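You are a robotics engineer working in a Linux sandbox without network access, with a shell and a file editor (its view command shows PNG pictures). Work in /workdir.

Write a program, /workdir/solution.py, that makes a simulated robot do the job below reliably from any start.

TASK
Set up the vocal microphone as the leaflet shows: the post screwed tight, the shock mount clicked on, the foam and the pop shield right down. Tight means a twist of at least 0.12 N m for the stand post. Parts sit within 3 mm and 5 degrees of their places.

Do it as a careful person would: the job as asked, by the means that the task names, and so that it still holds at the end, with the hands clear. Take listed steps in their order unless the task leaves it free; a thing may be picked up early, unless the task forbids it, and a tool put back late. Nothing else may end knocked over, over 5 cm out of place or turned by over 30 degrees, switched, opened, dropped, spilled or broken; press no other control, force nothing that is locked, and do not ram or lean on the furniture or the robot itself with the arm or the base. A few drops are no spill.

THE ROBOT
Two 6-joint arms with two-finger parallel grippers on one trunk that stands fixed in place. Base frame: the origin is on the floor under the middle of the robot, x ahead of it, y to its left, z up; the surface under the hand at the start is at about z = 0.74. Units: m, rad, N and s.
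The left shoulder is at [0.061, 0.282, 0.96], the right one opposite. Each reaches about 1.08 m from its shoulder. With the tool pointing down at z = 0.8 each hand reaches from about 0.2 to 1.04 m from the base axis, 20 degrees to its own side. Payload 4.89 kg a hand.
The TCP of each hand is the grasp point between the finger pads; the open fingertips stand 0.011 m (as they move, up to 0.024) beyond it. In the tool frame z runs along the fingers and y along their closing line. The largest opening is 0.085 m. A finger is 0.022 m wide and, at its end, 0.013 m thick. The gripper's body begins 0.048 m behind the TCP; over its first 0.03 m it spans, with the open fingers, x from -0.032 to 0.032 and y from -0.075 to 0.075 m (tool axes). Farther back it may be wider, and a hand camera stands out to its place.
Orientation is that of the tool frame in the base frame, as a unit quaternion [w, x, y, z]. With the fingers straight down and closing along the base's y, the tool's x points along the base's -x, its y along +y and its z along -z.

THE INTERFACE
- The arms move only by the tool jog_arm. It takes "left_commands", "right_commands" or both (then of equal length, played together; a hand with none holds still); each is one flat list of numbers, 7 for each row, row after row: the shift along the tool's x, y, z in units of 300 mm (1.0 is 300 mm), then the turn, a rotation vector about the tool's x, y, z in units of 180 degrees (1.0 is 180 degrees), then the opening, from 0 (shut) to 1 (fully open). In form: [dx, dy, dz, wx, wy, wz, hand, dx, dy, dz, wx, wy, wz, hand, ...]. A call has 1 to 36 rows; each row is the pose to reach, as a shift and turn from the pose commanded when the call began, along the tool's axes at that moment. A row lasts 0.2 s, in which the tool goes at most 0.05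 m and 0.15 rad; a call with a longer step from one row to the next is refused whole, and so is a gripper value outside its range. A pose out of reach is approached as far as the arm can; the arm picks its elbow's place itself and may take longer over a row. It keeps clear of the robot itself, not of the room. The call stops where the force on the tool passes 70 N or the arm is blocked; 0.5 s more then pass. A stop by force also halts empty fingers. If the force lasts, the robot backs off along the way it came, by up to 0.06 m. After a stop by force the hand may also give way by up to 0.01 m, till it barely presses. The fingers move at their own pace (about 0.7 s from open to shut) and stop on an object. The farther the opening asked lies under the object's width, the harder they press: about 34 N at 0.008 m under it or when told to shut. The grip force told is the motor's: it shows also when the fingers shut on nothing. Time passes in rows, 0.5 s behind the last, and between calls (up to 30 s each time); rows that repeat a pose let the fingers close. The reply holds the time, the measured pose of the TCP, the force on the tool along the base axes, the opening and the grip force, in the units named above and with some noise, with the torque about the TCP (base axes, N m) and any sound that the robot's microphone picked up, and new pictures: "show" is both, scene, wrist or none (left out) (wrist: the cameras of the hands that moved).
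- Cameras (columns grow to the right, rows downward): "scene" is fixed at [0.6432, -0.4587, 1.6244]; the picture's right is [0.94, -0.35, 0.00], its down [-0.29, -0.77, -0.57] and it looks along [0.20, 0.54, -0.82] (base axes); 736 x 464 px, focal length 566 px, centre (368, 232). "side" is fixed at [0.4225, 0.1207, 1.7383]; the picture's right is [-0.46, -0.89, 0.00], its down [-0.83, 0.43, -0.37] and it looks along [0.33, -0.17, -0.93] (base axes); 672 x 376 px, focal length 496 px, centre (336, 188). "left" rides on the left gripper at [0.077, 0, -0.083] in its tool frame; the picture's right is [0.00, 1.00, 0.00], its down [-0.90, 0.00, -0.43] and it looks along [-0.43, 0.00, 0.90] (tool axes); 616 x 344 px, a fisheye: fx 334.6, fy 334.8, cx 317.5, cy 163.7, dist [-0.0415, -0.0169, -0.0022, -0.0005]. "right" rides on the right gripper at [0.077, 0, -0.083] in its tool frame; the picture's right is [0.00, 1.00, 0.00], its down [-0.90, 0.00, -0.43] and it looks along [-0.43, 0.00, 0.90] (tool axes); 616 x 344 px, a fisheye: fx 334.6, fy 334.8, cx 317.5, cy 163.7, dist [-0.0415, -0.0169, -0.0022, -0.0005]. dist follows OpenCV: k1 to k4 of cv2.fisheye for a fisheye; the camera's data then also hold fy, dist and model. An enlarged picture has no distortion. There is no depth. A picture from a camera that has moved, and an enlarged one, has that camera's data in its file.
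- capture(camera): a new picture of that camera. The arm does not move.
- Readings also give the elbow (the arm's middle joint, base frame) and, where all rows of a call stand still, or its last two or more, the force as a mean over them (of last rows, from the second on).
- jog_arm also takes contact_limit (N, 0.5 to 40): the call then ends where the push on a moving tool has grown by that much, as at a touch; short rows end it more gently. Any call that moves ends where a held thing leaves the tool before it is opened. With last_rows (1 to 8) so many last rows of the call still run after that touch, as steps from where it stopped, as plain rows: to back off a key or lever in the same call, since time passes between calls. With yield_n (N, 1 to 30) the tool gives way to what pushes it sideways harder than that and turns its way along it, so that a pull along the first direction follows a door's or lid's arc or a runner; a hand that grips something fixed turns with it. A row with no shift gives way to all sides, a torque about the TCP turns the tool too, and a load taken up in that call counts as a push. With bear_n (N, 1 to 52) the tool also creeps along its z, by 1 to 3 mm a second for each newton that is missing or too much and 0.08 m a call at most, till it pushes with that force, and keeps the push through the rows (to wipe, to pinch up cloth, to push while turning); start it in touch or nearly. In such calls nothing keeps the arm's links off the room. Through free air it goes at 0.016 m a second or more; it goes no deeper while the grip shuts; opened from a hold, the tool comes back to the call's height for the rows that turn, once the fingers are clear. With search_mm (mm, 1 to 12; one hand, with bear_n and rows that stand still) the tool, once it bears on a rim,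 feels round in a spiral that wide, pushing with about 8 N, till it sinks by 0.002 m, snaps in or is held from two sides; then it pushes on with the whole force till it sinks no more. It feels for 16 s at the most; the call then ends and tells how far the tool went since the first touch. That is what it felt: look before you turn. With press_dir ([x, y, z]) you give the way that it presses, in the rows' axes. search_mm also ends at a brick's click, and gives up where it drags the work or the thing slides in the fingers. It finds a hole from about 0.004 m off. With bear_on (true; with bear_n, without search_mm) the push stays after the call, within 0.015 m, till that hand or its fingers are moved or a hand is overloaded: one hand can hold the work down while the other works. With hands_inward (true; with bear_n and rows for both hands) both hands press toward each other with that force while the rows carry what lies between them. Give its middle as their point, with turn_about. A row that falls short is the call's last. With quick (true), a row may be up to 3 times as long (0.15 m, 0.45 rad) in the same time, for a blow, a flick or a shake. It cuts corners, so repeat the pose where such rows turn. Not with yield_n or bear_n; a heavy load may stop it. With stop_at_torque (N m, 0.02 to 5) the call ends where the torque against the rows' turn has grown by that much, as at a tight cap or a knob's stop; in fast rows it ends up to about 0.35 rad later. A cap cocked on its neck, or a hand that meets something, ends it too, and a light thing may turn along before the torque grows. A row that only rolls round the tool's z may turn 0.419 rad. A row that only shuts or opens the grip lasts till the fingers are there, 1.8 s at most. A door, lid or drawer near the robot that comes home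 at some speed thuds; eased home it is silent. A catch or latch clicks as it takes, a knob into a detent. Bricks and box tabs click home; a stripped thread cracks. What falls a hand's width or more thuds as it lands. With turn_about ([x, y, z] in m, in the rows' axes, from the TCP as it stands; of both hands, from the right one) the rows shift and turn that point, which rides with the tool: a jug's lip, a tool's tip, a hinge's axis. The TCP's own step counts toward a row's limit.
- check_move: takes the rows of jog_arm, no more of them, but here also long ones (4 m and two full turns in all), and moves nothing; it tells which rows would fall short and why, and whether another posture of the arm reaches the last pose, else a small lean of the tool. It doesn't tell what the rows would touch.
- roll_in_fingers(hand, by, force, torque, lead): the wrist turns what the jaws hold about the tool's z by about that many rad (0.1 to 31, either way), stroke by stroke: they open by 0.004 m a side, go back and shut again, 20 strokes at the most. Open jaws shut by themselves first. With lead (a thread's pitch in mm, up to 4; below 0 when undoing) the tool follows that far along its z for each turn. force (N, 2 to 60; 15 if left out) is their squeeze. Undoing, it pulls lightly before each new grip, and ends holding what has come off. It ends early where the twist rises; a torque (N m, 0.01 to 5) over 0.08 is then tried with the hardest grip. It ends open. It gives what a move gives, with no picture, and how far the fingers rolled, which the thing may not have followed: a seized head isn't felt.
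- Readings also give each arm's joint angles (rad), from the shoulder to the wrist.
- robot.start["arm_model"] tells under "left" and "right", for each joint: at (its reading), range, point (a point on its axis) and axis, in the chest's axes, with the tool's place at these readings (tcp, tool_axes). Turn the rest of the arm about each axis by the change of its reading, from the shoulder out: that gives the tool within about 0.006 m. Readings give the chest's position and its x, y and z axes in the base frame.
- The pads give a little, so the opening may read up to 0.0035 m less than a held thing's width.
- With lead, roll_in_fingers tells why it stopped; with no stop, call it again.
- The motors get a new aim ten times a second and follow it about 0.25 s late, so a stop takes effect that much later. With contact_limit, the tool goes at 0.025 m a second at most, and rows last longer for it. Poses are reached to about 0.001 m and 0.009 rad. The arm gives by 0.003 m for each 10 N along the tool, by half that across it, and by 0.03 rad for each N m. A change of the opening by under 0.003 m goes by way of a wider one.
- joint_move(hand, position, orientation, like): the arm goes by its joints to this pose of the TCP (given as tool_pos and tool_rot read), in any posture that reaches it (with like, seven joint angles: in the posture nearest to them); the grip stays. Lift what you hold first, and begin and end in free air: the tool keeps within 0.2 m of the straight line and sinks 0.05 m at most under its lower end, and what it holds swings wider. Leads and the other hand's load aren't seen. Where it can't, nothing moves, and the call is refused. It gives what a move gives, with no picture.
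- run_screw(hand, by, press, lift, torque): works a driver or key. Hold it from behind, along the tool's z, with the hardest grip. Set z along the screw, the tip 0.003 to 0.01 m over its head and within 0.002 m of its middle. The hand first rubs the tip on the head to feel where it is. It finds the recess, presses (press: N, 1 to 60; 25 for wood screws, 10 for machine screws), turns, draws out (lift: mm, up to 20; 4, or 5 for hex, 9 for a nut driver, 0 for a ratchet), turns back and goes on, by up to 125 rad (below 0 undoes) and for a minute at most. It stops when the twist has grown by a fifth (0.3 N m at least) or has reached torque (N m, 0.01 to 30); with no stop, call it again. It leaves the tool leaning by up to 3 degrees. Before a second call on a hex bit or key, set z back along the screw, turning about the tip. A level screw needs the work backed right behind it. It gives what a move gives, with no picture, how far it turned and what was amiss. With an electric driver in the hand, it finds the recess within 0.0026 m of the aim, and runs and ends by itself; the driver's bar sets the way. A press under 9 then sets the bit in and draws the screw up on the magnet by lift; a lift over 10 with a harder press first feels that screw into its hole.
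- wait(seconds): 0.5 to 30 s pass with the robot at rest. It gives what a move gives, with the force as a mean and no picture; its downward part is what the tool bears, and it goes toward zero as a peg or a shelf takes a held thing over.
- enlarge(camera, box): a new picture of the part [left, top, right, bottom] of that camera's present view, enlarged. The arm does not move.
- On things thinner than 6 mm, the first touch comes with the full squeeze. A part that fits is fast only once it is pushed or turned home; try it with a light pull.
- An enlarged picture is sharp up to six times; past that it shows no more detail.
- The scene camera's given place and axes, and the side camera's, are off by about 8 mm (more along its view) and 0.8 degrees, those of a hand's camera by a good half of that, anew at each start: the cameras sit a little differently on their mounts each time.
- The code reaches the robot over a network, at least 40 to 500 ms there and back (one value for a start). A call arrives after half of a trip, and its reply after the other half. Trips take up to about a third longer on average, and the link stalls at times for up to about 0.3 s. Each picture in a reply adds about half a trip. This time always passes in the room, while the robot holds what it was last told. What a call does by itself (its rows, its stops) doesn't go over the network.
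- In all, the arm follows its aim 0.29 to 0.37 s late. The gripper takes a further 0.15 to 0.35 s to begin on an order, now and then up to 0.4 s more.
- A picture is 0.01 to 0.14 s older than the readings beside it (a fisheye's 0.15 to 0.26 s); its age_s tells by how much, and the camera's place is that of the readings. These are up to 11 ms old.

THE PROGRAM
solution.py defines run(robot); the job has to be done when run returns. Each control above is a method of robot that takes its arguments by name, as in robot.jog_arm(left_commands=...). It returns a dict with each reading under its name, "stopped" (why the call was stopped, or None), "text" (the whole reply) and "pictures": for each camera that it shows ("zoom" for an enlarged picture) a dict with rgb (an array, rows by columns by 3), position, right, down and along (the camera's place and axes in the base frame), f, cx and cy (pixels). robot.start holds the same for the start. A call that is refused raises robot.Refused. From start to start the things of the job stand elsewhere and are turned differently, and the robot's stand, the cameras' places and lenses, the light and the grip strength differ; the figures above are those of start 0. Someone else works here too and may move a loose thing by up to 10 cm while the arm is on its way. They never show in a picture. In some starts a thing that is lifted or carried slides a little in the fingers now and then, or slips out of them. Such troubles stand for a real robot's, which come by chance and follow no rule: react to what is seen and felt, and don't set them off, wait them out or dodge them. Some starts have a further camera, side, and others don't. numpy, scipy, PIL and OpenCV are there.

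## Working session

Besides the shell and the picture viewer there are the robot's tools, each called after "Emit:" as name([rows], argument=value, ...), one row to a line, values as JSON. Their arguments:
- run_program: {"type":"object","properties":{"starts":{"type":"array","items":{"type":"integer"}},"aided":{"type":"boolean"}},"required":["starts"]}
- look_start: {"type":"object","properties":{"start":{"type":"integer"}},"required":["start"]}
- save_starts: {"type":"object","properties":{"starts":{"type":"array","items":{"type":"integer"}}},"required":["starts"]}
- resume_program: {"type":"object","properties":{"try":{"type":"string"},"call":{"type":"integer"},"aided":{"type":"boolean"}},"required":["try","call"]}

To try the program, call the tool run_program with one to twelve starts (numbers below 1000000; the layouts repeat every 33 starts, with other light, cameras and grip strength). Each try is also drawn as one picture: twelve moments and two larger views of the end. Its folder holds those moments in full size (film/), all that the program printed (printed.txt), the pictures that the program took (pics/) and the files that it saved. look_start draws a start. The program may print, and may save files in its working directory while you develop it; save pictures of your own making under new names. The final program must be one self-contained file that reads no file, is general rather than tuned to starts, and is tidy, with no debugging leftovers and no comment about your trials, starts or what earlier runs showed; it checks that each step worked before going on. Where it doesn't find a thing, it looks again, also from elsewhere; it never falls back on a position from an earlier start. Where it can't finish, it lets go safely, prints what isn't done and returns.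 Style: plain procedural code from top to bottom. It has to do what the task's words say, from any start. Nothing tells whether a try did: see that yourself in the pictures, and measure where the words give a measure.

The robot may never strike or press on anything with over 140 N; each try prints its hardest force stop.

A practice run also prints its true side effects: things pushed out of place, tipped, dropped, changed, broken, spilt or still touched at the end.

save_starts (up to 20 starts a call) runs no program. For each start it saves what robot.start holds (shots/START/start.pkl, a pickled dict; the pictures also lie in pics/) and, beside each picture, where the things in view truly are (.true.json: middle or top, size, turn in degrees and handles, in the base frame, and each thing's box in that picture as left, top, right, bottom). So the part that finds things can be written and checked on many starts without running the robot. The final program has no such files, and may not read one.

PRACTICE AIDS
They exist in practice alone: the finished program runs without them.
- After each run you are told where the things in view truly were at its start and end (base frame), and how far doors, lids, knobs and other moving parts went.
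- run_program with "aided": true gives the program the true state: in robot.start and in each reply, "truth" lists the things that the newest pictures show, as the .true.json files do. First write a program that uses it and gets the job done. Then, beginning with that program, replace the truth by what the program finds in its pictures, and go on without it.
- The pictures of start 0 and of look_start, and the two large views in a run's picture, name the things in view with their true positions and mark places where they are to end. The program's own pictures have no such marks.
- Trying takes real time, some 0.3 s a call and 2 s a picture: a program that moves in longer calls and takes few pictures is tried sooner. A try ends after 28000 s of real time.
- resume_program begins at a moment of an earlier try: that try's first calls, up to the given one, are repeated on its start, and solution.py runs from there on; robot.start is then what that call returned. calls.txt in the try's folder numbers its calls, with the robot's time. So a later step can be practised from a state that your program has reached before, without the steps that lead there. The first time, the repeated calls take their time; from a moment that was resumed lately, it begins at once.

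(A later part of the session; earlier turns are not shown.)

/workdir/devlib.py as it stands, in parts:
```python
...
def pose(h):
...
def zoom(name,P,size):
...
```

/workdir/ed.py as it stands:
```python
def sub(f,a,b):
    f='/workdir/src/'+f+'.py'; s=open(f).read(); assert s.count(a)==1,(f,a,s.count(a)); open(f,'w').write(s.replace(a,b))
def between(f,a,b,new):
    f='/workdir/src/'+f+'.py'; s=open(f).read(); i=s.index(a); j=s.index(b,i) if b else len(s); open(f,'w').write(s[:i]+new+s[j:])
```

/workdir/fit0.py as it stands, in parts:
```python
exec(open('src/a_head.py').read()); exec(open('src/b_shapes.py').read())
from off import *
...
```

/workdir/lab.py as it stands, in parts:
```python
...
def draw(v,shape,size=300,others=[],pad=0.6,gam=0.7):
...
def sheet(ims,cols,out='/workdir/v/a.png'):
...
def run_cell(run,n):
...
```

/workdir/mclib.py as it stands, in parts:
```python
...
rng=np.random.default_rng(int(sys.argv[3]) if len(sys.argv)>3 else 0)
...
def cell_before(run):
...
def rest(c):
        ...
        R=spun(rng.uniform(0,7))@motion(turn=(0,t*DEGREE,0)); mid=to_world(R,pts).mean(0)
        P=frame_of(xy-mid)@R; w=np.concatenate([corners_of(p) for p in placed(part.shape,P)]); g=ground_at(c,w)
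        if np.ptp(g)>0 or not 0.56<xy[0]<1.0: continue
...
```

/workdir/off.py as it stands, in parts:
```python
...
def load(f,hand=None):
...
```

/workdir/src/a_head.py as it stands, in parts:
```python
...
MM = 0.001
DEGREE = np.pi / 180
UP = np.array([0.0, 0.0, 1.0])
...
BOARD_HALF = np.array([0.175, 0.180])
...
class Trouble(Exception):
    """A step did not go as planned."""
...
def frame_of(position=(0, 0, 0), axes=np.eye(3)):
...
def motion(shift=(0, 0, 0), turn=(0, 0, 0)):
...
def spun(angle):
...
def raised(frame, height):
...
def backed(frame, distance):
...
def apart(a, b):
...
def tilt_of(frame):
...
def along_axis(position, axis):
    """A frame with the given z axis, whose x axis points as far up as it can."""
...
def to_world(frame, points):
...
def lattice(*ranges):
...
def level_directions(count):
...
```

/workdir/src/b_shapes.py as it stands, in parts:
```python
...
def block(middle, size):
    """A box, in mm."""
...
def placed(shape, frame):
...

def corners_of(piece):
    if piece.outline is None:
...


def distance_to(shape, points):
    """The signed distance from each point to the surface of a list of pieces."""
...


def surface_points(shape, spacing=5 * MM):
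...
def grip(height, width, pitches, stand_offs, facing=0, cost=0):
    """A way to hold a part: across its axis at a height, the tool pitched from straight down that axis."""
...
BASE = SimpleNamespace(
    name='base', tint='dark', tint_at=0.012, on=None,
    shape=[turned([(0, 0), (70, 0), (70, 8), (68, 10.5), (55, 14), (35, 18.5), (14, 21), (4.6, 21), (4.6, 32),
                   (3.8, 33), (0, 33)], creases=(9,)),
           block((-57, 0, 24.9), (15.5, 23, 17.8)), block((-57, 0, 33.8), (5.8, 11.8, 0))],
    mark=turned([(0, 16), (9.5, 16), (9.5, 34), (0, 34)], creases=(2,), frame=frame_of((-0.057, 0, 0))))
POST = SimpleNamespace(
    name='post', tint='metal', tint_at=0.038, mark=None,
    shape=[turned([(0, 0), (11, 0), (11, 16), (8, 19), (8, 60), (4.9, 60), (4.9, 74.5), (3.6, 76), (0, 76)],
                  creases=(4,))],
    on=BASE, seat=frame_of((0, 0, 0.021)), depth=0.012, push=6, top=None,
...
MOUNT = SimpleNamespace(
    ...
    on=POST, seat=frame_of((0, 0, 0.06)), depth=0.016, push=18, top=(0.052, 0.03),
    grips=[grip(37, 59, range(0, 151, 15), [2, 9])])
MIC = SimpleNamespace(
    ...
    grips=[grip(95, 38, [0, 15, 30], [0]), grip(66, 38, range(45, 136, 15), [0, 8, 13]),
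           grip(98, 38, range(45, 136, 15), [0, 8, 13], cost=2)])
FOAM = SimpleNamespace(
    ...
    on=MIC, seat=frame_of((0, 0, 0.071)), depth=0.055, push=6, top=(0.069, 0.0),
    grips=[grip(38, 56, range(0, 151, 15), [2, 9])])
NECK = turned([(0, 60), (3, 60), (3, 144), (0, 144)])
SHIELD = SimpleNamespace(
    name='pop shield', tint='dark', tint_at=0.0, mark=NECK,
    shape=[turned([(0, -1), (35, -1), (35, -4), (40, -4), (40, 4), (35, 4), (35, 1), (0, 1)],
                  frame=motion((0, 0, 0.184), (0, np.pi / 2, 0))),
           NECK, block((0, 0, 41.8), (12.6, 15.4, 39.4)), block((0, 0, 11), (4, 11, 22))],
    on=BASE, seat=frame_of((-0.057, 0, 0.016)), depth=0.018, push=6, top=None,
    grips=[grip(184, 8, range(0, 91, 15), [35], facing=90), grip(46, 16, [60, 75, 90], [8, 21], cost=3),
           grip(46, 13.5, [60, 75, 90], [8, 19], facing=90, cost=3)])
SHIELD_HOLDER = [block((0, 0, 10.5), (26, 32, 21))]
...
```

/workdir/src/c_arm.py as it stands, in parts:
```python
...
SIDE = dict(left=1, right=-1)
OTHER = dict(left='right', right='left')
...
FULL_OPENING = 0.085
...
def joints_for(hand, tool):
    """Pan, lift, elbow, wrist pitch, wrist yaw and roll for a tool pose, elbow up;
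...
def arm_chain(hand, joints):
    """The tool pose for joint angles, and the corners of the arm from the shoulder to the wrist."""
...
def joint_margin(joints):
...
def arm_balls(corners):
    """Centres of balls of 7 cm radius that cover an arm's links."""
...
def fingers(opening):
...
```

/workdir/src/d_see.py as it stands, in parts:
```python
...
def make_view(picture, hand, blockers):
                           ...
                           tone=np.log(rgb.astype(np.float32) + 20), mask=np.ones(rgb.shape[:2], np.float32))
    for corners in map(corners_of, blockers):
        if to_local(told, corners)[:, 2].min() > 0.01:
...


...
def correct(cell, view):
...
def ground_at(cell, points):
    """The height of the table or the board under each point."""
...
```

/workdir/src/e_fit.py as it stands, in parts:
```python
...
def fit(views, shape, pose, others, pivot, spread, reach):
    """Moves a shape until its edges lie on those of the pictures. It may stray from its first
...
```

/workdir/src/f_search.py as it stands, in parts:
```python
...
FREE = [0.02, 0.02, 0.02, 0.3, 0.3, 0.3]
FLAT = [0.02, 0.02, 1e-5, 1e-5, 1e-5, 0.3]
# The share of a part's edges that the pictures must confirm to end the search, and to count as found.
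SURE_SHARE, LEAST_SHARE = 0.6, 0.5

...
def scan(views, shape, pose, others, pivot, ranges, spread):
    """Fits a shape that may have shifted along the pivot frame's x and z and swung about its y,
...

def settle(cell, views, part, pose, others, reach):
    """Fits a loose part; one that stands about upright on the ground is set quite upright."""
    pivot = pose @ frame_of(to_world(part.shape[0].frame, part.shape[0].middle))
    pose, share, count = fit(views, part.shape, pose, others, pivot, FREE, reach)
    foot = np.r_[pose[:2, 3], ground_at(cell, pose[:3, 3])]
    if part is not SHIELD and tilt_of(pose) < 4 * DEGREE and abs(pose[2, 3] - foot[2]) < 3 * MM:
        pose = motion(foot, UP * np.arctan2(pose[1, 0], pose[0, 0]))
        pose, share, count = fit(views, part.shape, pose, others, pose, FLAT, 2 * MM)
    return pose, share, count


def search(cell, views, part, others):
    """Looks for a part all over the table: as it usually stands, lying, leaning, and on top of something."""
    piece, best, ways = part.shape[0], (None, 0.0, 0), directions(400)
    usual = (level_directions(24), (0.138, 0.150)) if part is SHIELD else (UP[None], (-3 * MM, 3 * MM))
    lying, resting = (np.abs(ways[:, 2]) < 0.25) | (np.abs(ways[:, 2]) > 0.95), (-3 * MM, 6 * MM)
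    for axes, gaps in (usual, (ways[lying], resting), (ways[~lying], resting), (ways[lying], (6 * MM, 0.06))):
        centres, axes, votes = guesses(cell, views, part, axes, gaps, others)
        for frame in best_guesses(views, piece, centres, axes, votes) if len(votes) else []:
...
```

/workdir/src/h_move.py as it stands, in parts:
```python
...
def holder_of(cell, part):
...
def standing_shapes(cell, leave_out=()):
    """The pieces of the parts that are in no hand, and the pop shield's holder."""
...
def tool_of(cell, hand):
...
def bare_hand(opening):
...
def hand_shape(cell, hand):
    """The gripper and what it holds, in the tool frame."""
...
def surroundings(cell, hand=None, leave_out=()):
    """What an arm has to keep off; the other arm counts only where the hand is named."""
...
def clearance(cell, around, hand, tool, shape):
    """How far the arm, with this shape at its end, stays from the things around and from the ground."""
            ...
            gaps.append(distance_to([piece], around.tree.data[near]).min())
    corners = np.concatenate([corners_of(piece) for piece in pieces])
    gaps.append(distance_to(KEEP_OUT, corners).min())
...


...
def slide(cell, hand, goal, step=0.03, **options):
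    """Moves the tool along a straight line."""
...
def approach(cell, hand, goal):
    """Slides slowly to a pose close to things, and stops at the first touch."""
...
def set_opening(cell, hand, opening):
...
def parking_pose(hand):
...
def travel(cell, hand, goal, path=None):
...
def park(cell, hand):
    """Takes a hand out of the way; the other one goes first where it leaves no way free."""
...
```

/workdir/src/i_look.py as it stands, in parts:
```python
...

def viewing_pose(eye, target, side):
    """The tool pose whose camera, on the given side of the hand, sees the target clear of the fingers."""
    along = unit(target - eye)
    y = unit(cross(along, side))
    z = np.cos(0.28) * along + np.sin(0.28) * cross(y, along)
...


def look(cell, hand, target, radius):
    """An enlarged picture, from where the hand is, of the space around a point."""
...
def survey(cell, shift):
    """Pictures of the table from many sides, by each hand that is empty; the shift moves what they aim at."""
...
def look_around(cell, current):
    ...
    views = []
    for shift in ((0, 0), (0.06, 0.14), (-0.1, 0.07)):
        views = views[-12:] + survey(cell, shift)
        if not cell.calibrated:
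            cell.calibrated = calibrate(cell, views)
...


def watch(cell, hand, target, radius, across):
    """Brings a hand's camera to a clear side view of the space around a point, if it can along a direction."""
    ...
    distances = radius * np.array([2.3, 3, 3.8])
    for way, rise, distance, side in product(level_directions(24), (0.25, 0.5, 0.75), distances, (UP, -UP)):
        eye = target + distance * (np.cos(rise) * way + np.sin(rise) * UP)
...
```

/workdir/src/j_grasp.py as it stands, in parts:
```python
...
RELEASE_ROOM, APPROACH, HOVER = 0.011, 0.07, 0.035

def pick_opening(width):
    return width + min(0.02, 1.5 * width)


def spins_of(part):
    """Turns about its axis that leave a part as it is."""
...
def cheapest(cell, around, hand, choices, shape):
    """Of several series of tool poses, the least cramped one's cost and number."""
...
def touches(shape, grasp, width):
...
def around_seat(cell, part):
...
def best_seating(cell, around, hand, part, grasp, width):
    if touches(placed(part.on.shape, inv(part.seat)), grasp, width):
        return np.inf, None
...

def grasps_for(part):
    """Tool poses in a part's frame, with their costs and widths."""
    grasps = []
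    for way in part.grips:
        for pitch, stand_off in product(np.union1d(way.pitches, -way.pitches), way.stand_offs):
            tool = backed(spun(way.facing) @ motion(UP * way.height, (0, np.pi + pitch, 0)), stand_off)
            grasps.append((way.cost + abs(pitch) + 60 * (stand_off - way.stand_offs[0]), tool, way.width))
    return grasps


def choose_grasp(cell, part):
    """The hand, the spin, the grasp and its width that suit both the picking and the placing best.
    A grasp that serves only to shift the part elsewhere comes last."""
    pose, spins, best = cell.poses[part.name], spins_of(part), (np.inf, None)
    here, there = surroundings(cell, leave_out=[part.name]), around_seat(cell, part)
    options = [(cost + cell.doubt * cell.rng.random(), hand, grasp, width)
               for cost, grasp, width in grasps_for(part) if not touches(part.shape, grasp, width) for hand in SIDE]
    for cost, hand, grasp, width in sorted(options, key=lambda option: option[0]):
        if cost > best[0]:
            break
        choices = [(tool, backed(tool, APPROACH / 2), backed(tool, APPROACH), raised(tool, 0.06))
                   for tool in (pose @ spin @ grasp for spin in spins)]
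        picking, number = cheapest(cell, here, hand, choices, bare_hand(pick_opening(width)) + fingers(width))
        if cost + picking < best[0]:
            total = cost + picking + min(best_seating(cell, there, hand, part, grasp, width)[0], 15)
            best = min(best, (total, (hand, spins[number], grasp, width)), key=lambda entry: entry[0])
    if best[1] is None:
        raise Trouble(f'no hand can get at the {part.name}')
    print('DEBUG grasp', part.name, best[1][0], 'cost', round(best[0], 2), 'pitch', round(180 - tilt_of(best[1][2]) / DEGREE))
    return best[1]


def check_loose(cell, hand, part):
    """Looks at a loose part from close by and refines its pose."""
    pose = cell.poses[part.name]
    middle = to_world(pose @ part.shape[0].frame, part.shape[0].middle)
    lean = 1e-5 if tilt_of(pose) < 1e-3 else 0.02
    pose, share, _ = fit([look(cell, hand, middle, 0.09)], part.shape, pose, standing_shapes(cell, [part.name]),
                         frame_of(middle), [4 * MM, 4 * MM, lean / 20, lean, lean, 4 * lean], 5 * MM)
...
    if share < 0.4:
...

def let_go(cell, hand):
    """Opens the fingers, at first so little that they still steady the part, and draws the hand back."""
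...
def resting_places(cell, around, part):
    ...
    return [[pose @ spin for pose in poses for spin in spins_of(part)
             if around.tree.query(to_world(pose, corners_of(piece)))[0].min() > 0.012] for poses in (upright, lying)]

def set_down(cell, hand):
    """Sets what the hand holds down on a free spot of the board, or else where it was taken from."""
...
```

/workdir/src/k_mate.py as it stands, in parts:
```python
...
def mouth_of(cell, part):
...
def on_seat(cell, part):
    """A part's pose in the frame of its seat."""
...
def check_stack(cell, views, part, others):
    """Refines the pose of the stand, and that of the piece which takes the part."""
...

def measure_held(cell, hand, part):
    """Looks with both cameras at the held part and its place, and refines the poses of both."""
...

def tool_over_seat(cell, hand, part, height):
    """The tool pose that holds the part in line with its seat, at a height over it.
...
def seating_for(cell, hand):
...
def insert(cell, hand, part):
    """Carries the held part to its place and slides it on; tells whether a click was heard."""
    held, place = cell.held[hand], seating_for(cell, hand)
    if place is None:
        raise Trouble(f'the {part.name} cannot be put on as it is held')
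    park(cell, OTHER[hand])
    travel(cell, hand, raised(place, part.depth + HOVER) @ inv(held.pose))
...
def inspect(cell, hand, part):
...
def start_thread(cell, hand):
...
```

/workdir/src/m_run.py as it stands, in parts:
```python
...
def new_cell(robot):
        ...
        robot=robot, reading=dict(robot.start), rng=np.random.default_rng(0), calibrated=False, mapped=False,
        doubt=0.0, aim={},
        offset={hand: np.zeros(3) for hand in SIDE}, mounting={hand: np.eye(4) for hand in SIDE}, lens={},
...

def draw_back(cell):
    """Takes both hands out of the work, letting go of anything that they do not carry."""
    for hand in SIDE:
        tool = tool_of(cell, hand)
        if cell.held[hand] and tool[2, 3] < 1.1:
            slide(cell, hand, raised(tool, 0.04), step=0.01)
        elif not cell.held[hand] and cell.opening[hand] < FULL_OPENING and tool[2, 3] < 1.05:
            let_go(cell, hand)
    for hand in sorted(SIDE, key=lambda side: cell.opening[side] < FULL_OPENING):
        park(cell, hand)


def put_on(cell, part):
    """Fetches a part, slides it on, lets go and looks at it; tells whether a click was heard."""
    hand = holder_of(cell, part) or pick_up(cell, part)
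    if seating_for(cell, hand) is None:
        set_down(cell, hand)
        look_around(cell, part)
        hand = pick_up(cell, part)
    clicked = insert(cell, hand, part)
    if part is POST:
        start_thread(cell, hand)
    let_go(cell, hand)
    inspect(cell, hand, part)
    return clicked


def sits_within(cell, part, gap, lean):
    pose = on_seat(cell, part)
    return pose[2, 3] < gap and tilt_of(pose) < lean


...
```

View /workdir/v/a.png

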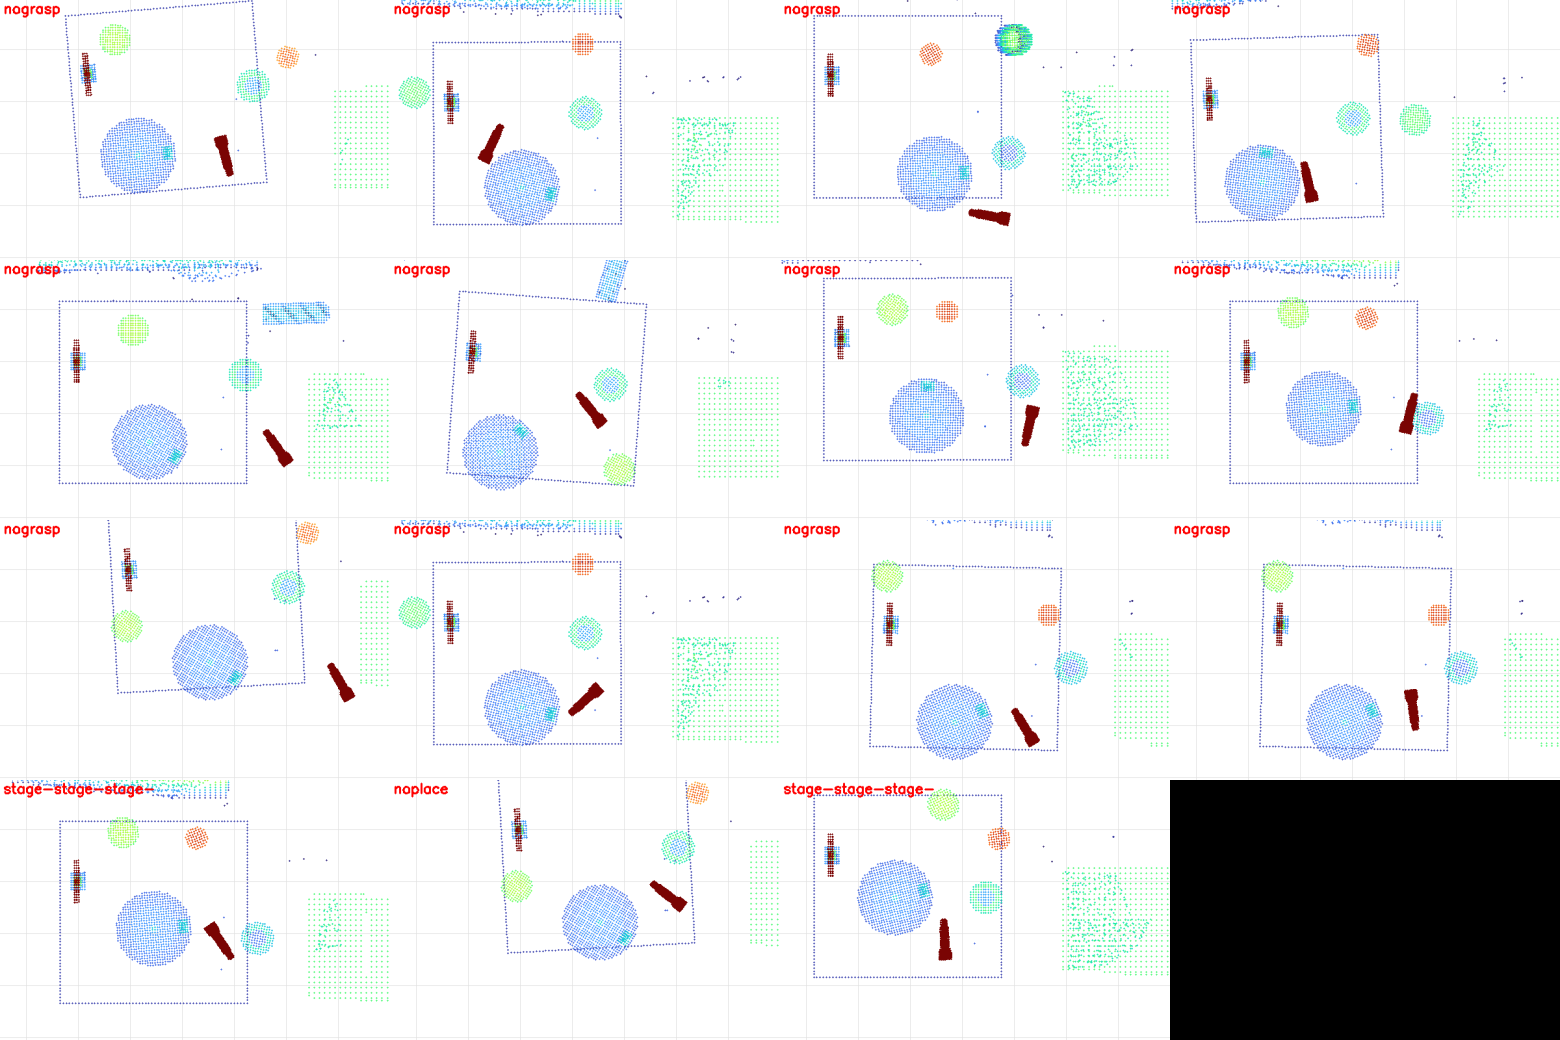

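```bash
cd /workdir && cat > t5.py <<'E'
from mclib import *
for run,P,res in pickle.load(open(f'mc_{name}.pkl','rb')):
    c=cell_before(run); here=surroundings(c); pose=along_axis(P[:3,3],P[:3,2])
    best=[]
    for hand in SIDE:
      for sp in (0,180):
        tool=pose@spun(sp*DEGREE)@backed(motion(UP*0.042,(0,np.pi+np.pi/2*(-1 if sp else 1),0)),0.019)
        best.append((clearance(c,here,hand,tool,bare_hand(0.036)+fingers(0.016))/MM).round(1).tolist())
    print(run,res,P[:3,3].round(3),tool[:3,2].round(2),best)
E
python t5.py post; cat /tmp/a.txt
```

```text
038_start226 nograsp [ 0.731 -0.073  0.764] [ 0.05  0.01 -1.  ] [[-0.8, 4.5], [-0.8, 4.5], [-0.8, 4.5], [-1000.0, -1000.0]]
031_start221 nograsp [0.686 0.17  0.764] [-0.05  0.02 -1.  ] [[1.3, 4.5], [1.3, 4.5], [1.3, 4.5], [1.3, 4.5]]
038_start227 nograsp [ 0.573 -0.089  0.752] [-0.01 -0.05 -1.  ] [[1.9, 4.5], [1.9, 4.5], [1.9, 4.5], [1.9, 4.5]]
038_start228 nograsp [0.609 0.076 0.764] [-0.05 -0.01 -1.  ] [[-5.9, 4.5], [-5.9, 4.5], [-5.9, 4.5], [-5.9, 4.5]]
028_start79 nograsp [ 0.604 -0.204  0.752] [-0.04 -0.03 -1.  ] [[-2.7, 4.5], [-2.7, 4.5], [-2.7, 4.5], [-2.7, 4.5]]
028_start103 nograsp [ 0.679 -0.059  0.764] [-0.04 -0.03 -1.  ] [[-5.3, 4.5], [-5.3, 4.5], [-5.3, 4.5], [-5.3, 4.5]]
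028_start71 nograsp [ 0.713 -0.137  0.752] [ 0.05 -0.01 -1.  ] [[-3.6, 4.5], [-3.6, 4.5], [-3.6, 4.5], [-3.6, 4.5]]
031_start215 nograsp [ 0.664 -0.102  0.764] [-0.05  0.01 -1.  ] [[-6.0, 4.5], [-6.0, 4.5], [-6.0, 4.5], [-6.0, 4.5]]
027_start57 nograsp [ 0.651 -0.322  0.752] [-0.05 -0.03 -1.  ] [[-1000.0, -1000.0], [-1000.0, -1000.0], [-3.8, 4.5], [-3.8, 4.5]]
031_start221 nograsp [ 0.673 -0.053  0.764] [ 0.04 -0.04 -1.  ] [[-1.1, 4.5], [-1.1, 4.5], [-1.1, 4.5], [-1.1, 4.5]]
038_start230 nograsp [ 0.565 -0.139  0.764] [-0.04 -0.03 -1.  ] [[-1.1, 4.5], [-1.1, 4.5], [-1.1, 4.5], [-1.1, 4.5]]
038_start230 nograsp [ 0.667 -0.113  0.764] [ 0.05  0.01 -1.  ] [[-1.3, 4.5], [-1.3, 4.5], [-1.3, 4.5], [-1000.0, -1000.0]]
031_start215 stage-stage-stage- [ 0.715 -0.053  0.764] [ 0.04  0.03 -1.  ] [[6.0, 4.5], [6.0, 4.5], [6.0, 4.5], [6.0, 4.5]]
027_start57 noplace [ 0.751 -0.213  0.764] [-0.03 -0.04 -1.  ] [[-1000.0, -1000.0], [-1000.0, -1000.0], [7.5, 4.5], [7.5, 4.5]]
031_start213 stage-stage-stage- [0.651 0.032 0.764] [-0.05 -0.   -1.  ] [[20.8, 4.5], [20.8, 4.5], [20.8, 4.5], [20.8, 4.5]]
post [((93, 'nograsp'), 12), ((93, 'noplace'), 1), ((93, 'ok'), 13), ((93, 'stage-ok'), 2), ((93, 'stage-stage-stage-'), 2)]

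real	13m59.907s
user	12m51.558s
sys	0m5.881s
```

```bash
cd /workdir && cat > t5.py <<'E'
from lab import *
run='038_start225'; c=run_cell(run,2); P=c.poses['post']
fs=sorted(glob.glob(f'runs/{run}/pics/*zoom.png'))
V=[load(f,'right' if i<6 else 'left') for i,f in enumerate(fs[13:25])]
for v in V: correct(c,v)
oth=standing_shapes(c,['post'])
print(to_world(P,UP*0.038))
for dz in (0,1,2,3):
  for dx in (0,1.5):
    p,s,n=settle(c,V,POST,frame_of((dx*MM,0,dz*MM))@P,oth,2*MM); print(dz,dx,to_world(p,UP*0.038).round(4),round(tilt_of(p)/DEGREE,1),round(s,2),n)
ims=[draw(v,placed(POST.shape,p),size=300,pad=0.8,others=oth) for v in V]
sheet([i for i in ims if i.any()],5)
E
python t5.py
```

```text
[ 0.624 -0.215  0.747]
0 0 [ 0.624 -0.215  0.747] 92.7 0.53 451
0 1.5 [ 0.624 -0.215  0.747] 92.7 0.53 451
1 0 [ 0.624 -0.215  0.747] 92.7 0.53 451
1 1.5 [ 0.624 -0.215  0.747] 92.7 0.53 451
2 0 [ 0.624 -0.215  0.747] 92.7 0.53 451
2 1.5 [ 0.624 -0.215  0.747] 92.7 0.53 451
3 0 [ 0.624 -0.215  0.747] 92.7 0.53 451
3 1.5 [ 0.624 -0.215  0.747] 92.8 0.53 452
```

View /workdir/v/a.png

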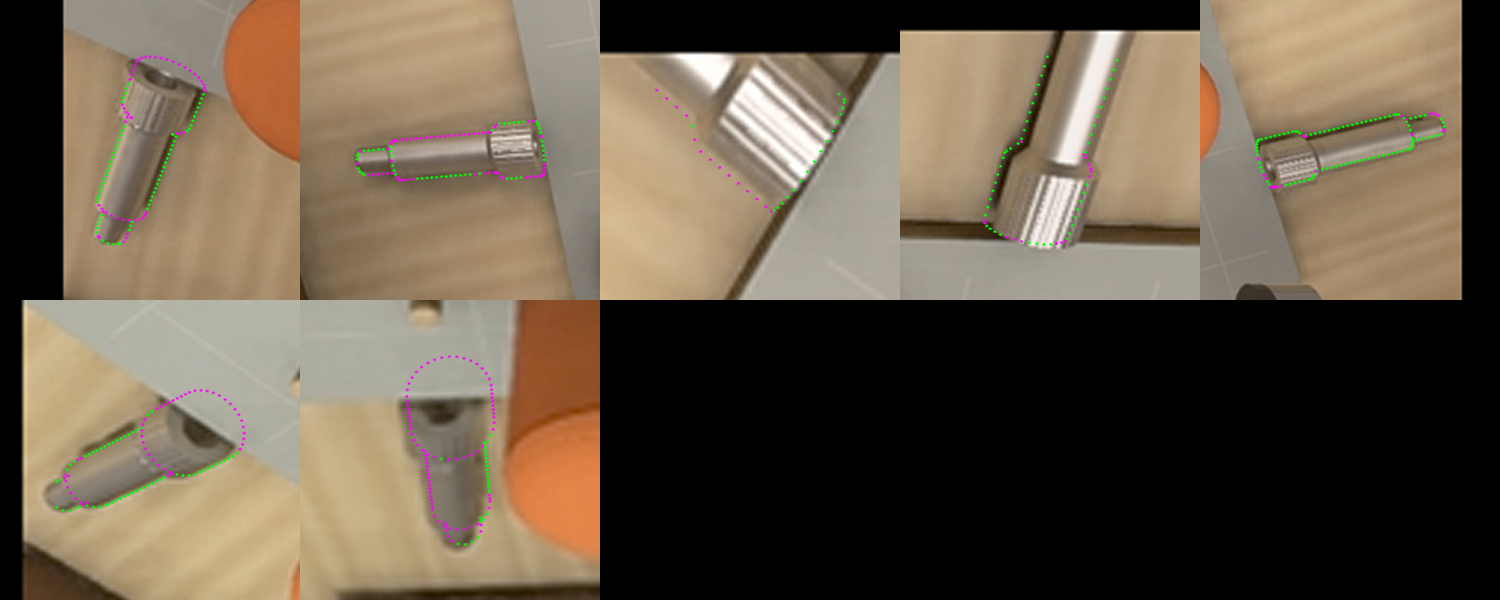

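```bash
cd /workdir && cp -r src src_bak_038 && python - <<'E'
from ed import *
between('f_search',"def settle(","def search(",'''def settle(cell, views, part, pose, others, reach):
    """Fits a loose part; one that stands about upright on the ground is set quite upright."""
    others = others + placed([block((0, 0, -7), np.r_[2 * BOARD_HALF / MM, 10])], cell.board)
    pivot = pose @ frame_of(to_world(part.shape[0].frame, part.shape[0].middle))
    pose, share, count = fit(views, part.shape, pose, others, pivot, FREE, reach)
    foot, corners = np.r_[pose[:2, 3], ground_at(cell, pose[:3, 3])], corners_of(placed(part.shape, pose))
    sunk = ground_at(cell, corners).min() - corners[:, 2].min()
    if part is not SHIELD and tilt_of(pose) < 4 * DEGREE and abs(pose[2, 3] - foot[2]) < 3 * MM:
        pose = motion(foot, UP * np.arctan2(pose[1, 0], pose[0, 0]))
    elif sunk > 0.5 * MM:
        # Its shadow draws the fit of a lying part into the ground.
        pose = raised(pose, sunk)
    else:
        return pose, share, count
    return fit(views, part.shape, pose, others, frame_of(pose[:3, 3]), FLAT, 2 * MM)


''')
between('b_shapes',"def corners_of(","def distance_to",'''def corners_of(shape):
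    corners = []
    for piece in shape:
        if piece.outline is None:
            corners.append(to_world(piece.frame, lattice(*[(-1, 1)] * 3).reshape(-1, 3) * piece.half))
        else:
            rings = piece.outline[:, :1, None] * level_directions(16) + piece.outline[:, 1:, None] * UP
            corners.append(to_world(piece.frame, rings.reshape(-1, 3)))
    return np.concatenate(corners)


''')
sub('d_see',"for corners in map(corners_of, blockers):","for corners in (corners_of([piece]) for piece in blockers):")
sub('h_move',"corners = np.concatenate([corners_of(piece) for piece in pieces])","corners = corners_of(pieces)")
sub('j_grasp',"corners_of(piece)","corners_of([piece])")
E
sed -i 's/np.concatenate(\[corners_of(p) for p in placed(part.shape,P)\])/corners_of(placed(part.shape,P))/' mclib.py; python t5.py | head -9
```

```text
[ 0.624 -0.215  0.747]
0 0 [ 0.625 -0.214  0.75 ] 92.7 0.43 407
0 1.5 [ 0.625 -0.214  0.75 ] 92.7 0.43 407
1 0 [ 0.625 -0.214  0.75 ] 92.7 0.43 407
1 1.5 [ 0.625 -0.214  0.75 ] 92.6 0.43 407
2 0 [ 0.625 -0.214  0.75 ] 92.7 0.43 407
2 1.5 [ 0.625 -0.214  0.75 ] 92.7 0.43 407
3 0 [ 0.625 -0.214  0.75 ] 92.7 0.43 407
3 1.5 [ 0.625 -0.214  0.75 ] 92.7 0.43 407
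```

```bash
cd /workdir && python - <<'E'
from ed import *
sub('f_search','''    if part is not SHIELD and tilt_of(pose) < 4 * DEGREE and abs(pose[2, 3] - foot[2]) < 3 * MM:
        pose = motion(foot, UP * np.arctan2(pose[1, 0], pose[0, 0]))
    elif sunk > 0.5 * MM:
        # Its shadow draws the fit of a lying part into the ground.
        pose = raised(pose, sunk)
    else:
        return pose, share, count
    return fit(views, part.shape, pose, others, frame_of(pose[:3, 3]), FLAT, 2 * MM)
''','''    if part is not SHIELD and tilt_of(pose) < 4 * DEGREE and abs(pose[2, 3] - foot[2]) < 3 * MM:
        pose = motion(foot, UP * np.arctan2(pose[1, 0], pose[0, 0]))
        pose, share, count = fit(views, part.shape, pose, others, pose, FLAT, 2 * MM)
    elif 0.5 * MM < sunk < 6 * MM:
        # Its shadow draws the fit of a lying part into the ground.
        pose = fit(views, part.shape, raised(pose, sunk), others, frame_of(pose[:3, 3]), FLAT, 2 * MM)[0]
    return pose, share * (sunk < 6 * MM), count
''')
sub('f_search',"SURE_SHARE, LEAST_SHARE = 0.6, 0.5","SURE_SHARE, LEAST_SHARE = 0.6, 0.45")
# grips
sub('b_shapes',"grips=[grip(46, 16, [0], [0]), grip(42, 16, range(30, 136, 15), [0, 8, 16, 19], cost=1)])",
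"""grips=[grip(46, 16, [0], [0]), grip(42, 16, range(30, 136, 15), [0, 8, 16, 19], cost=1),
           grip(31, 16, [75, 90, 105], [16, 19], cost=2), grip(8, 22, [75, 90, 105], [16, 19], cost=3),
           grip(68, 9.8, [0, 30, 90], [17, 20], cost=4)])""")
sub('b_shapes',"grips=[grip(37, 59, range(0, 151, 15), [2, 9])])","grips=[grip(37, 59, range(0, 181, 15), [2, 9])])")
sub('b_shapes',"grips=[grip(38, 56, range(0, 151, 15), [2, 9])])","grips=[grip(38, 56, range(0, 181, 15), [2, 9])])")
sub('b_shapes',"""           grip(98, 38, range(45, 136, 15), [0, 8, 13], cost=2)])""","""           *(grip(height, 38, range(45, 136, 15), [0, 8, 13], cost=2) for height in (98, 40, 15))])""")
sub('b_shapes',"""           grip(46, 13.5, [60, 75, 90], [8, 19], facing=90, cost=3)])""","""           grip(46, 13.5, [60, 75, 90], [8, 19], facing=90, cost=3),
           *(grip(height, 6, [90], [15, 21], cost=6) for height in (80, 105, 130))])""")
sub('j_grasp','''def pick_opening(width):
    return width + min(0.02, 1.5 * width)
''','''def pick_openings(width):
    """The wide and the narrow opening with which to reach for a part."""
    return width + min(0.02, 1.5 * width), width + 8 * MM
''')
sub('j_grasp',"    if touches(placed(part.on.shape, inv(part.seat)), grasp, width):","    if part.on is not BASE and touches(placed(part.on.shape, inv(part.seat)), grasp, width):")
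between('j_grasp',"def grasps_for(","def let_go(",'''def grasps_for(part):
    """Tool poses in a part's frame, with their costs and widths."""
    grasps = []
    for way in part.grips:
        for pitch, stand_off in product(np.union1d(way.pitches, -way.pitches), way.stand_offs):
            tool = backed(spun(way.facing) @ motion(UP * way.height, (0, np.pi + pitch, 0)), stand_off)
            if not touches(part.shape, tool, way.width):
                grasps.append((way.cost + abs(pitch) + 60 * (stand_off - way.stand_offs[0]), tool, way.width))
    return grasps


def choose_grasp(cell, part):
    """The hand, the spin, the grasp, its width and the opening that suit both the picking and the placing best.
    A grasp from which the part has to be handed over comes last."""
    pose, spins, best = cell.poses[part.name], spins_of(part), (np.inf, None)
    here, there = surroundings(cell, leave_out=[part.name]), around_seat(cell, part)
    options = [(cost + 5 * narrow + cell.doubt * cell.rng.random(), hand, grasp, width, opening)
               for cost, grasp, width in grasps_for(part) for hand in SIDE
               for narrow, opening in enumerate(pick_openings(width))]
    for cost, hand, grasp, width, opening in sorted(options, key=lambda option: option[0]):
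        if cost > best[0]:
            break
        choices = [(tool, backed(tool, APPROACH / 2), backed(tool, APPROACH), raised(tool, 0.06))
                   for tool in (pose @ spin @ grasp for spin in spins)]
        picking, number = cheapest(cell, here, hand, choices, bare_hand(opening) + fingers(width))
        if cost + picking < best[0]:
            total = cost + picking + min(best_seating(cell, there, hand, part, grasp, width)[0], 15)
            best = min(best, (total, (hand, spins[number], grasp, width, opening)), key=lambda entry: entry[0])
    if best[1] is None:
        raise Trouble(f'no hand can get at the {part.name}')
    print('DEBUG grasp', part.name, best[1][0], 'cost', round(best[0], 2), 'pitch', round(180 - tilt_of(best[1][2]) / DEGREE), (best[1][2][:3, 3] / MM).round(), round(best[1][4] / MM))
    return best[1]


def examine(cell, part):
    """Looks closely, from three sides, at a part that does not stand upright, and refines its pose."""
    corners = corners_of(placed(part.shape, cell.poses[part.name]))
    middle, radius = (corners.min(0) + corners.max(0)) / 2, norm(np.ptp(corners, axis=0)) / 2 + 0.02
    hand, views = 'left' if middle[1] > 0 else 'right', []
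    park(cell, OTHER[hand])
    for across in level_directions(6)[:3]:
        watch(cell, hand, middle, max(radius, 0.1), across, rises=(0.8, 1.0, 1.2))
        views.append(look(cell, hand, middle, radius))
    pose, share, _ = settle(cell, views, part, cell.poses[part.name], standing_shapes(cell, [part.name]), 5 * MM)
    print('DEBUG examined', part.name, pose[:3, 3].round(4), round(tilt_of(pose) / DEGREE), round(share, 2), _)
    if share < 0.5:
        raise Trouble(f'the {part.name} is not where it seemed to be')
    cell.poses[part.name] = pose


def check_loose(cell, hand, part, target):
    """Looks at a loose part from just before it, and refines its pose."""
    pose = cell.poses[part.name]
    lean = 1e-5 if tilt_of(pose) < 1e-3 else 0.02
    pose, share, _ = fit([look(cell, hand, target, 0.09)], part.shape, pose, standing_shapes(cell, [part.name]),
                         frame_of(target), [4 * MM, 4 * MM, lean / 40, lean, lean, 4 * lean], 5 * MM)
    print('DEBUG close', part.name, ((pose - cell.poses[part.name])[:3, 3] / MM).round(1), round(share, 2), _)
    if share < 0.35:
        raise Trouble(f'the {part.name} is no longer where it was')
    cell.poses[part.name] = pose


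def grip_part(cell, hand, part, pose, grasp, width, origin):
    """Reaches for a part that has this pose, and closes the fingers on it."""
    approach(cell, hand, pose @ grasp)
    set_opening(cell, hand, 0)
    if not -min(5 * MM, width / 2) < cell.reading[f'{hand}_opening'] - width < 2.5 * MM:
        raise Trouble(f'the fingers did not close well on the {part.name}')
    cell.held[hand] = SimpleNamespace(part=part, pose=inv(grasp), width=width, origin=origin)


def pick_up(cell, part):
    if tilt_of(cell.poses[part.name]) > 8 * DEGREE:
        examine(cell, part)
    if part is not SHIELD:
        pose = cell.poses[part.name]
        cell.poses[part.name] = along_axis(pose[:3, 3], pose[:3, 2])
    hand, spin, grasp, width, opening = choose_grasp(cell, part)
    goal = cell.poses[part.name] @ spin @ grasp
    park(cell, OTHER[hand])
    set_opening(cell, hand, opening)
    travel(cell, hand, backed(goal, APPROACH))
    check_loose(cell, hand, part, backed(goal, -0.02)[:3, 3])
    pose = cell.poses[part.name] @ spin
    grip_part(cell, hand, part, pose, grasp, width, pose)
    del cell.poses[part.name]
    slide(cell, hand, raised(pose @ grasp, 0.06), step=0.015)
    return hand


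def measure_held(cell, hand, views):
    """Refines the pose of a part in the fingers, in which it may have slid and swung."""
    held, tool = cell.held[hand], tool_of(cell, hand)
    shape, others, spread = held.part.shape, standing_shapes(cell), [3 * MM, 0.7 * MM, 4 * MM, 0.012, 0.06, 0.015]
    fits = [scan(views, shape, tool @ held.pose, others, tool, [(-0.022, 0.022), (-0.015, 0.03), (-0.35, 0.35)], spread)]
    # Held by its narrow ring, the shield can also hang a little toward either finger.
    for lean in (-0.015, 0.015) if held.part is SHIELD else ():
        start = tool @ motion(turn=(lean, 0, 0)) @ inv(tool) @ fits[0][0]
        fits.append(fit(views, shape, start, others, tool, spread, 3 * MM))
    pose, share, _ = max(fits, key=share_of)
    print('held', ((pose - tool @ held.pose)[:3, 3] / MM).round(1), round(share, 2), _, end=' ')  # dbg
    if share < 0.4:
        raise Trouble(f'the {held.part.name} is not seen well in the fingers')
    held.pose = inv(tool) @ pose


''')
open('src/j_grasp.py','a').write('''

# ---------------------------------------------------------------- passing a part to the other hand

MEETING_POINT = np.array([0.6, 0.0, 1.12])


def meeting_pose(cell, around, tools, shapes):
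    """The best pose in the air for a part on which both hands have their tool poses and shapes; None if there is none."""
    ranked = []
    for axes in Rotation.random(400, cell.rng).as_matrix():
        pose = frame_of(MEETING_POINT, axes) @ frame_of(-sum(tools.values())[:3, 3] / 2)
        margin = min(joint_margin(joints_for(hand, backed(pose @ tools[hand], back)))
                     for hand in SIDE for back in (0, APPROACH))
        if margin > 0.1:
            spread = sum(SIDE[hand] * -(pose @ tools[hand])[1, 2] for hand in SIDE)
            ranked.append((min(margin, 0.4) + 0.3 * spread, pose))
    for _, pose in sorted(ranked, key=lambda entry: -entry[0])[:20]:
        balls = [arm_balls(arm_chain(hand, joints_for(hand, pose @ tools[hand]))[1]) for hand in SIDE]
        if cdist(*balls).min() > 0.2 and all(clearance(cell, around, hand, backed(pose @ tools[hand], back),
                                                       shapes[hand]).min() > 0.03
                                             for hand in SIDE for back in (0, APPROACH)):
            return pose
    return None


def choose_handover(cell, hand):
    """The other hand's spin, grasp and width with which it can take the held part and put it on,
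    and the part's pose in the air for that. None if there is no such grasp."""
    held, taker = cell.held[hand], OTHER[hand]
    part, there, around = held.part, around_seat(cell, held.part), surroundings(cell)
    giving = [piece for back in (0, APPROACH / 2) for opening in (held.width, held.width + RELEASE_ROOM)
              for piece in placed(bare_hand(opening), backed(inv(held.pose), back))]
    options = [(cost + best_seating(cell, there, taker, part, grasp, width)[0], grasp, width)
               for cost, grasp, width in grasps_for(part)]
    for cost, grasp, width in sorted(options, key=lambda option: option[0]):
        shape = bare_hand(pick_openings(width)[0]) + fingers(width)
        points = surface_points(shape, 6 * MM)
        gaps = [(min(distance_to(giving, to_world(backed(spin @ grasp, back), points)).min()
                     for back in (0, APPROACH / 2)), spin) for spin in spins_of(part) if cost < np.inf]
        for gap, spin in sorted(gaps, key=lambda entry: -entry[0])[:2]:
            tools, shapes = {hand: inv(held.pose), taker: spin @ grasp}, {hand: hand_shape(cell, hand), taker: shape}
            pose = meeting_pose(cell, around, tools, shapes) if gap > 5 * MM else None
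            if pose is not None:
                print('DEBUG handover', taker, round(cost, 1), 'pitch', round(180 - tilt_of(grasp) / DEGREE), (grasp[:3, 3] / MM).round(), 'gap', round(gap / MM))
                return spin, grasp, width, pose
    return None


def hand_over(cell, hand, spin, grasp, width, pose):
    """Passes the held part to the other hand in the air."""
    held, taker = cell.held[hand], OTHER[hand]
    park(cell, taker)
    travel(cell, hand, pose @ inv(held.pose))
    set_opening(cell, taker, pick_openings(width)[0])
    travel(cell, taker, backed(pose @ spin @ grasp, APPROACH))
    measure_held(cell, hand, [look(cell, side, MEETING_POINT, 0.11) for side in SIDE])
    print('DEBUG measured')
    grip_part(cell, taker, held.part, tool_of(cell, hand) @ held.pose @ spin, grasp, width, held.origin @ spin)
    cell.held[hand] = None
    let_go(cell, hand)
''')
between('k_mate',"def measure_held(","def tool_over_seat",'''def measure_both(cell, hand, part):
    """Looks with both cameras at the held part and its place, and refines the poses of both."""
    views = [look(cell, side, mouth_of(cell, part) + UP * 0.02, 0.095) for side in SIDE]
    check_stack(cell, views, part, placed(part.shape, tool_of(cell, hand) @ cell.held[hand].pose))
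    measure_held(cell, hand, views)
    print('off', (on_seat(cell, part)[:3, 3] / MM).round(1), round(tilt_of(on_seat(cell, part)) / DEGREE, 1))  # dbg


''')
s=open('src/k_mate.py').read().replace("measure_held(cell, hand, part)","measure_both(cell, hand, part)"); open('src/k_mate.py','w').write(s)
sub('i_look',"def watch(cell, hand, target, radius, across):","def watch(cell, hand, target, radius, across, rises=(0.25, 0.5, 0.75)):")
sub('i_look',"product(level_directions(24), (0.25, 0.5, 0.75), distances","product(level_directions(24), rises, distances")
sub('i_look',"""    for shift in ((0, 0), (0.06, 0.14), (-0.1, 0.07)):
        views = views[-12:] + survey(cell, shift)
""","""    for shift in SURVEY_SHIFTS[cell.false_leads % 3:] + SURVEY_SHIFTS[:cell.false_leads % 3]:
        views = views[-12:] + survey(cell, shift)
""")
sub('i_look',"\n\n\ndef viewing_pose","\nSURVEY_SHIFTS = [(0, 0), (0.06, 0.14), (-0.1, 0.07)]\n\n\ndef viewing_pose")
sub('j_grasp',"""    if share < 0.5:
        raise Trouble(f'the {part.name} is not where it seemed to be')""","""    if share < 0.5:
        cell.false_leads += 1
        raise Trouble(f'the {part.name} is not where it seemed to be')""")
sub('m_run',"        doubt=0.0, aim={},","        doubt=0.0, false_leads=0, aim={},")
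between('m_run',"def draw_back","def sits_within",'''def draw_back(cell):
    """Takes both hands out of the work, letting go of anything that they do not carry."""
    for hand in sorted(SIDE, key=lambda side: bool(cell.held[side])):
        tool = tool_of(cell, hand)
        if cell.held[hand] and tool[2, 3] < 1.1:
            slide(cell, hand, raised(tool, 0.04), step=0.01)
        elif not cell.held[hand] and cell.opening[hand] < FULL_OPENING and apart(tool, parking_pose(hand)) > 0.02:
            let_go(cell, hand)
    for hand in sorted(SIDE, key=lambda side: cell.opening[side] < FULL_OPENING):
        park(cell, hand)


def put_on(cell, part):
    """Fetches a part, slides it on, lets go and looks at it; tells whether a click was heard."""
    hand = holder_of(cell, part) or pick_up(cell, part)
    if seating_for(cell, hand) is None:
        handover = choose_handover(cell, hand)
        if handover is None:
            set_down(cell, hand)
            raise Trouble(f'the {part.name} has to be picked up in another way')
        hand_over(cell, hand, *handover)
        hand = OTHER[hand]
    clicked = insert(cell, hand, part)
    if part is POST:
        start_thread(cell, hand)
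    let_go(cell, hand)
    inspect(cell, hand, part)
    return clicked


''')
sub('k_mate',"""    held, place = cell.held[hand], seating_for(cell, hand)
    if place is None:
        raise Trouble(f'the {part.name} cannot be put on as it is held')
""","""    held, place = cell.held[hand], seating_for(cell, hand)
    if place is None:
        raise Trouble(f'the {part.name} cannot be put on as it is held')
""")
E
cat > mc.py <<'E'
from mclib import *
out=collections.Counter(); cases=[]; T=[]
for i in range(N):
    c=None
    while c is None: run=rng.choice(runs); c=cell_before(run)
    P,t=rest(c); c.poses[part.name]=P if part is SHIELD else along_axis(P[:3,3],P[:3,2]); c.doubt=0; t0=time.time(); res=''
    try:
        hand,spin,grasp,width,opening=choose_grasp(c,part); del c.poses[part.name]
        c.held[hand]=SimpleNamespace(part=part,pose=inv(grasp),width=width); c.reading[f'{hand}_opening']=width
        res='ok' if seating_for(c,hand) is not None else 'pass-ok' if choose_handover(c,hand) is not None else 'nopass'
    except Trouble: res='nograsp'
    out[(int(t),res)]+=1; T.append(round(time.time()-t0))
    if not res.endswith('ok'): cases.append((run,P,res))
print(name,sorted(out.items()),T); pickle.dump(cases,open(f'mc_{name}.pkl','wb'))
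E
export OMP_NUM_THREADS=1 OPENBLAS_NUM_THREADS=1; (python mc.py post 12) > /tmp/a.txt 2>&1 & (python mc.py shield 12; python mc.py foam 10;) > /tmp/b.txt 2>&1; wait; cat /tmp/a.txt /tmp/b.txt
```

```text
post [((93, 'nograsp'), 2), ((93, 'ok'), 6), ((93, 'pass-ok'), 4)] [29, 48, 46, 19, 20, 21, 18, 21, 29, 12, 40, 21]
shield [((91, 'nograsp'), 3), ((91, 'ok'), 1), ((91, 'pass-ok'), 8)] [3, 5, 4, 1, 3, 1, 3, 3, 3, 3, 3, 1]
foam [((0, 'ok'), 1), ((90, 'nograsp'), 1), ((90, 'nopass'), 1), ((90, 'ok'), 3), ((90, 'pass-ok'), 1), ((180, 'nopass'), 2), ((180, 'pass-ok'), 1)] [4, 51, 51, 1, 4, 13, 11, 50, 21, 7]
```

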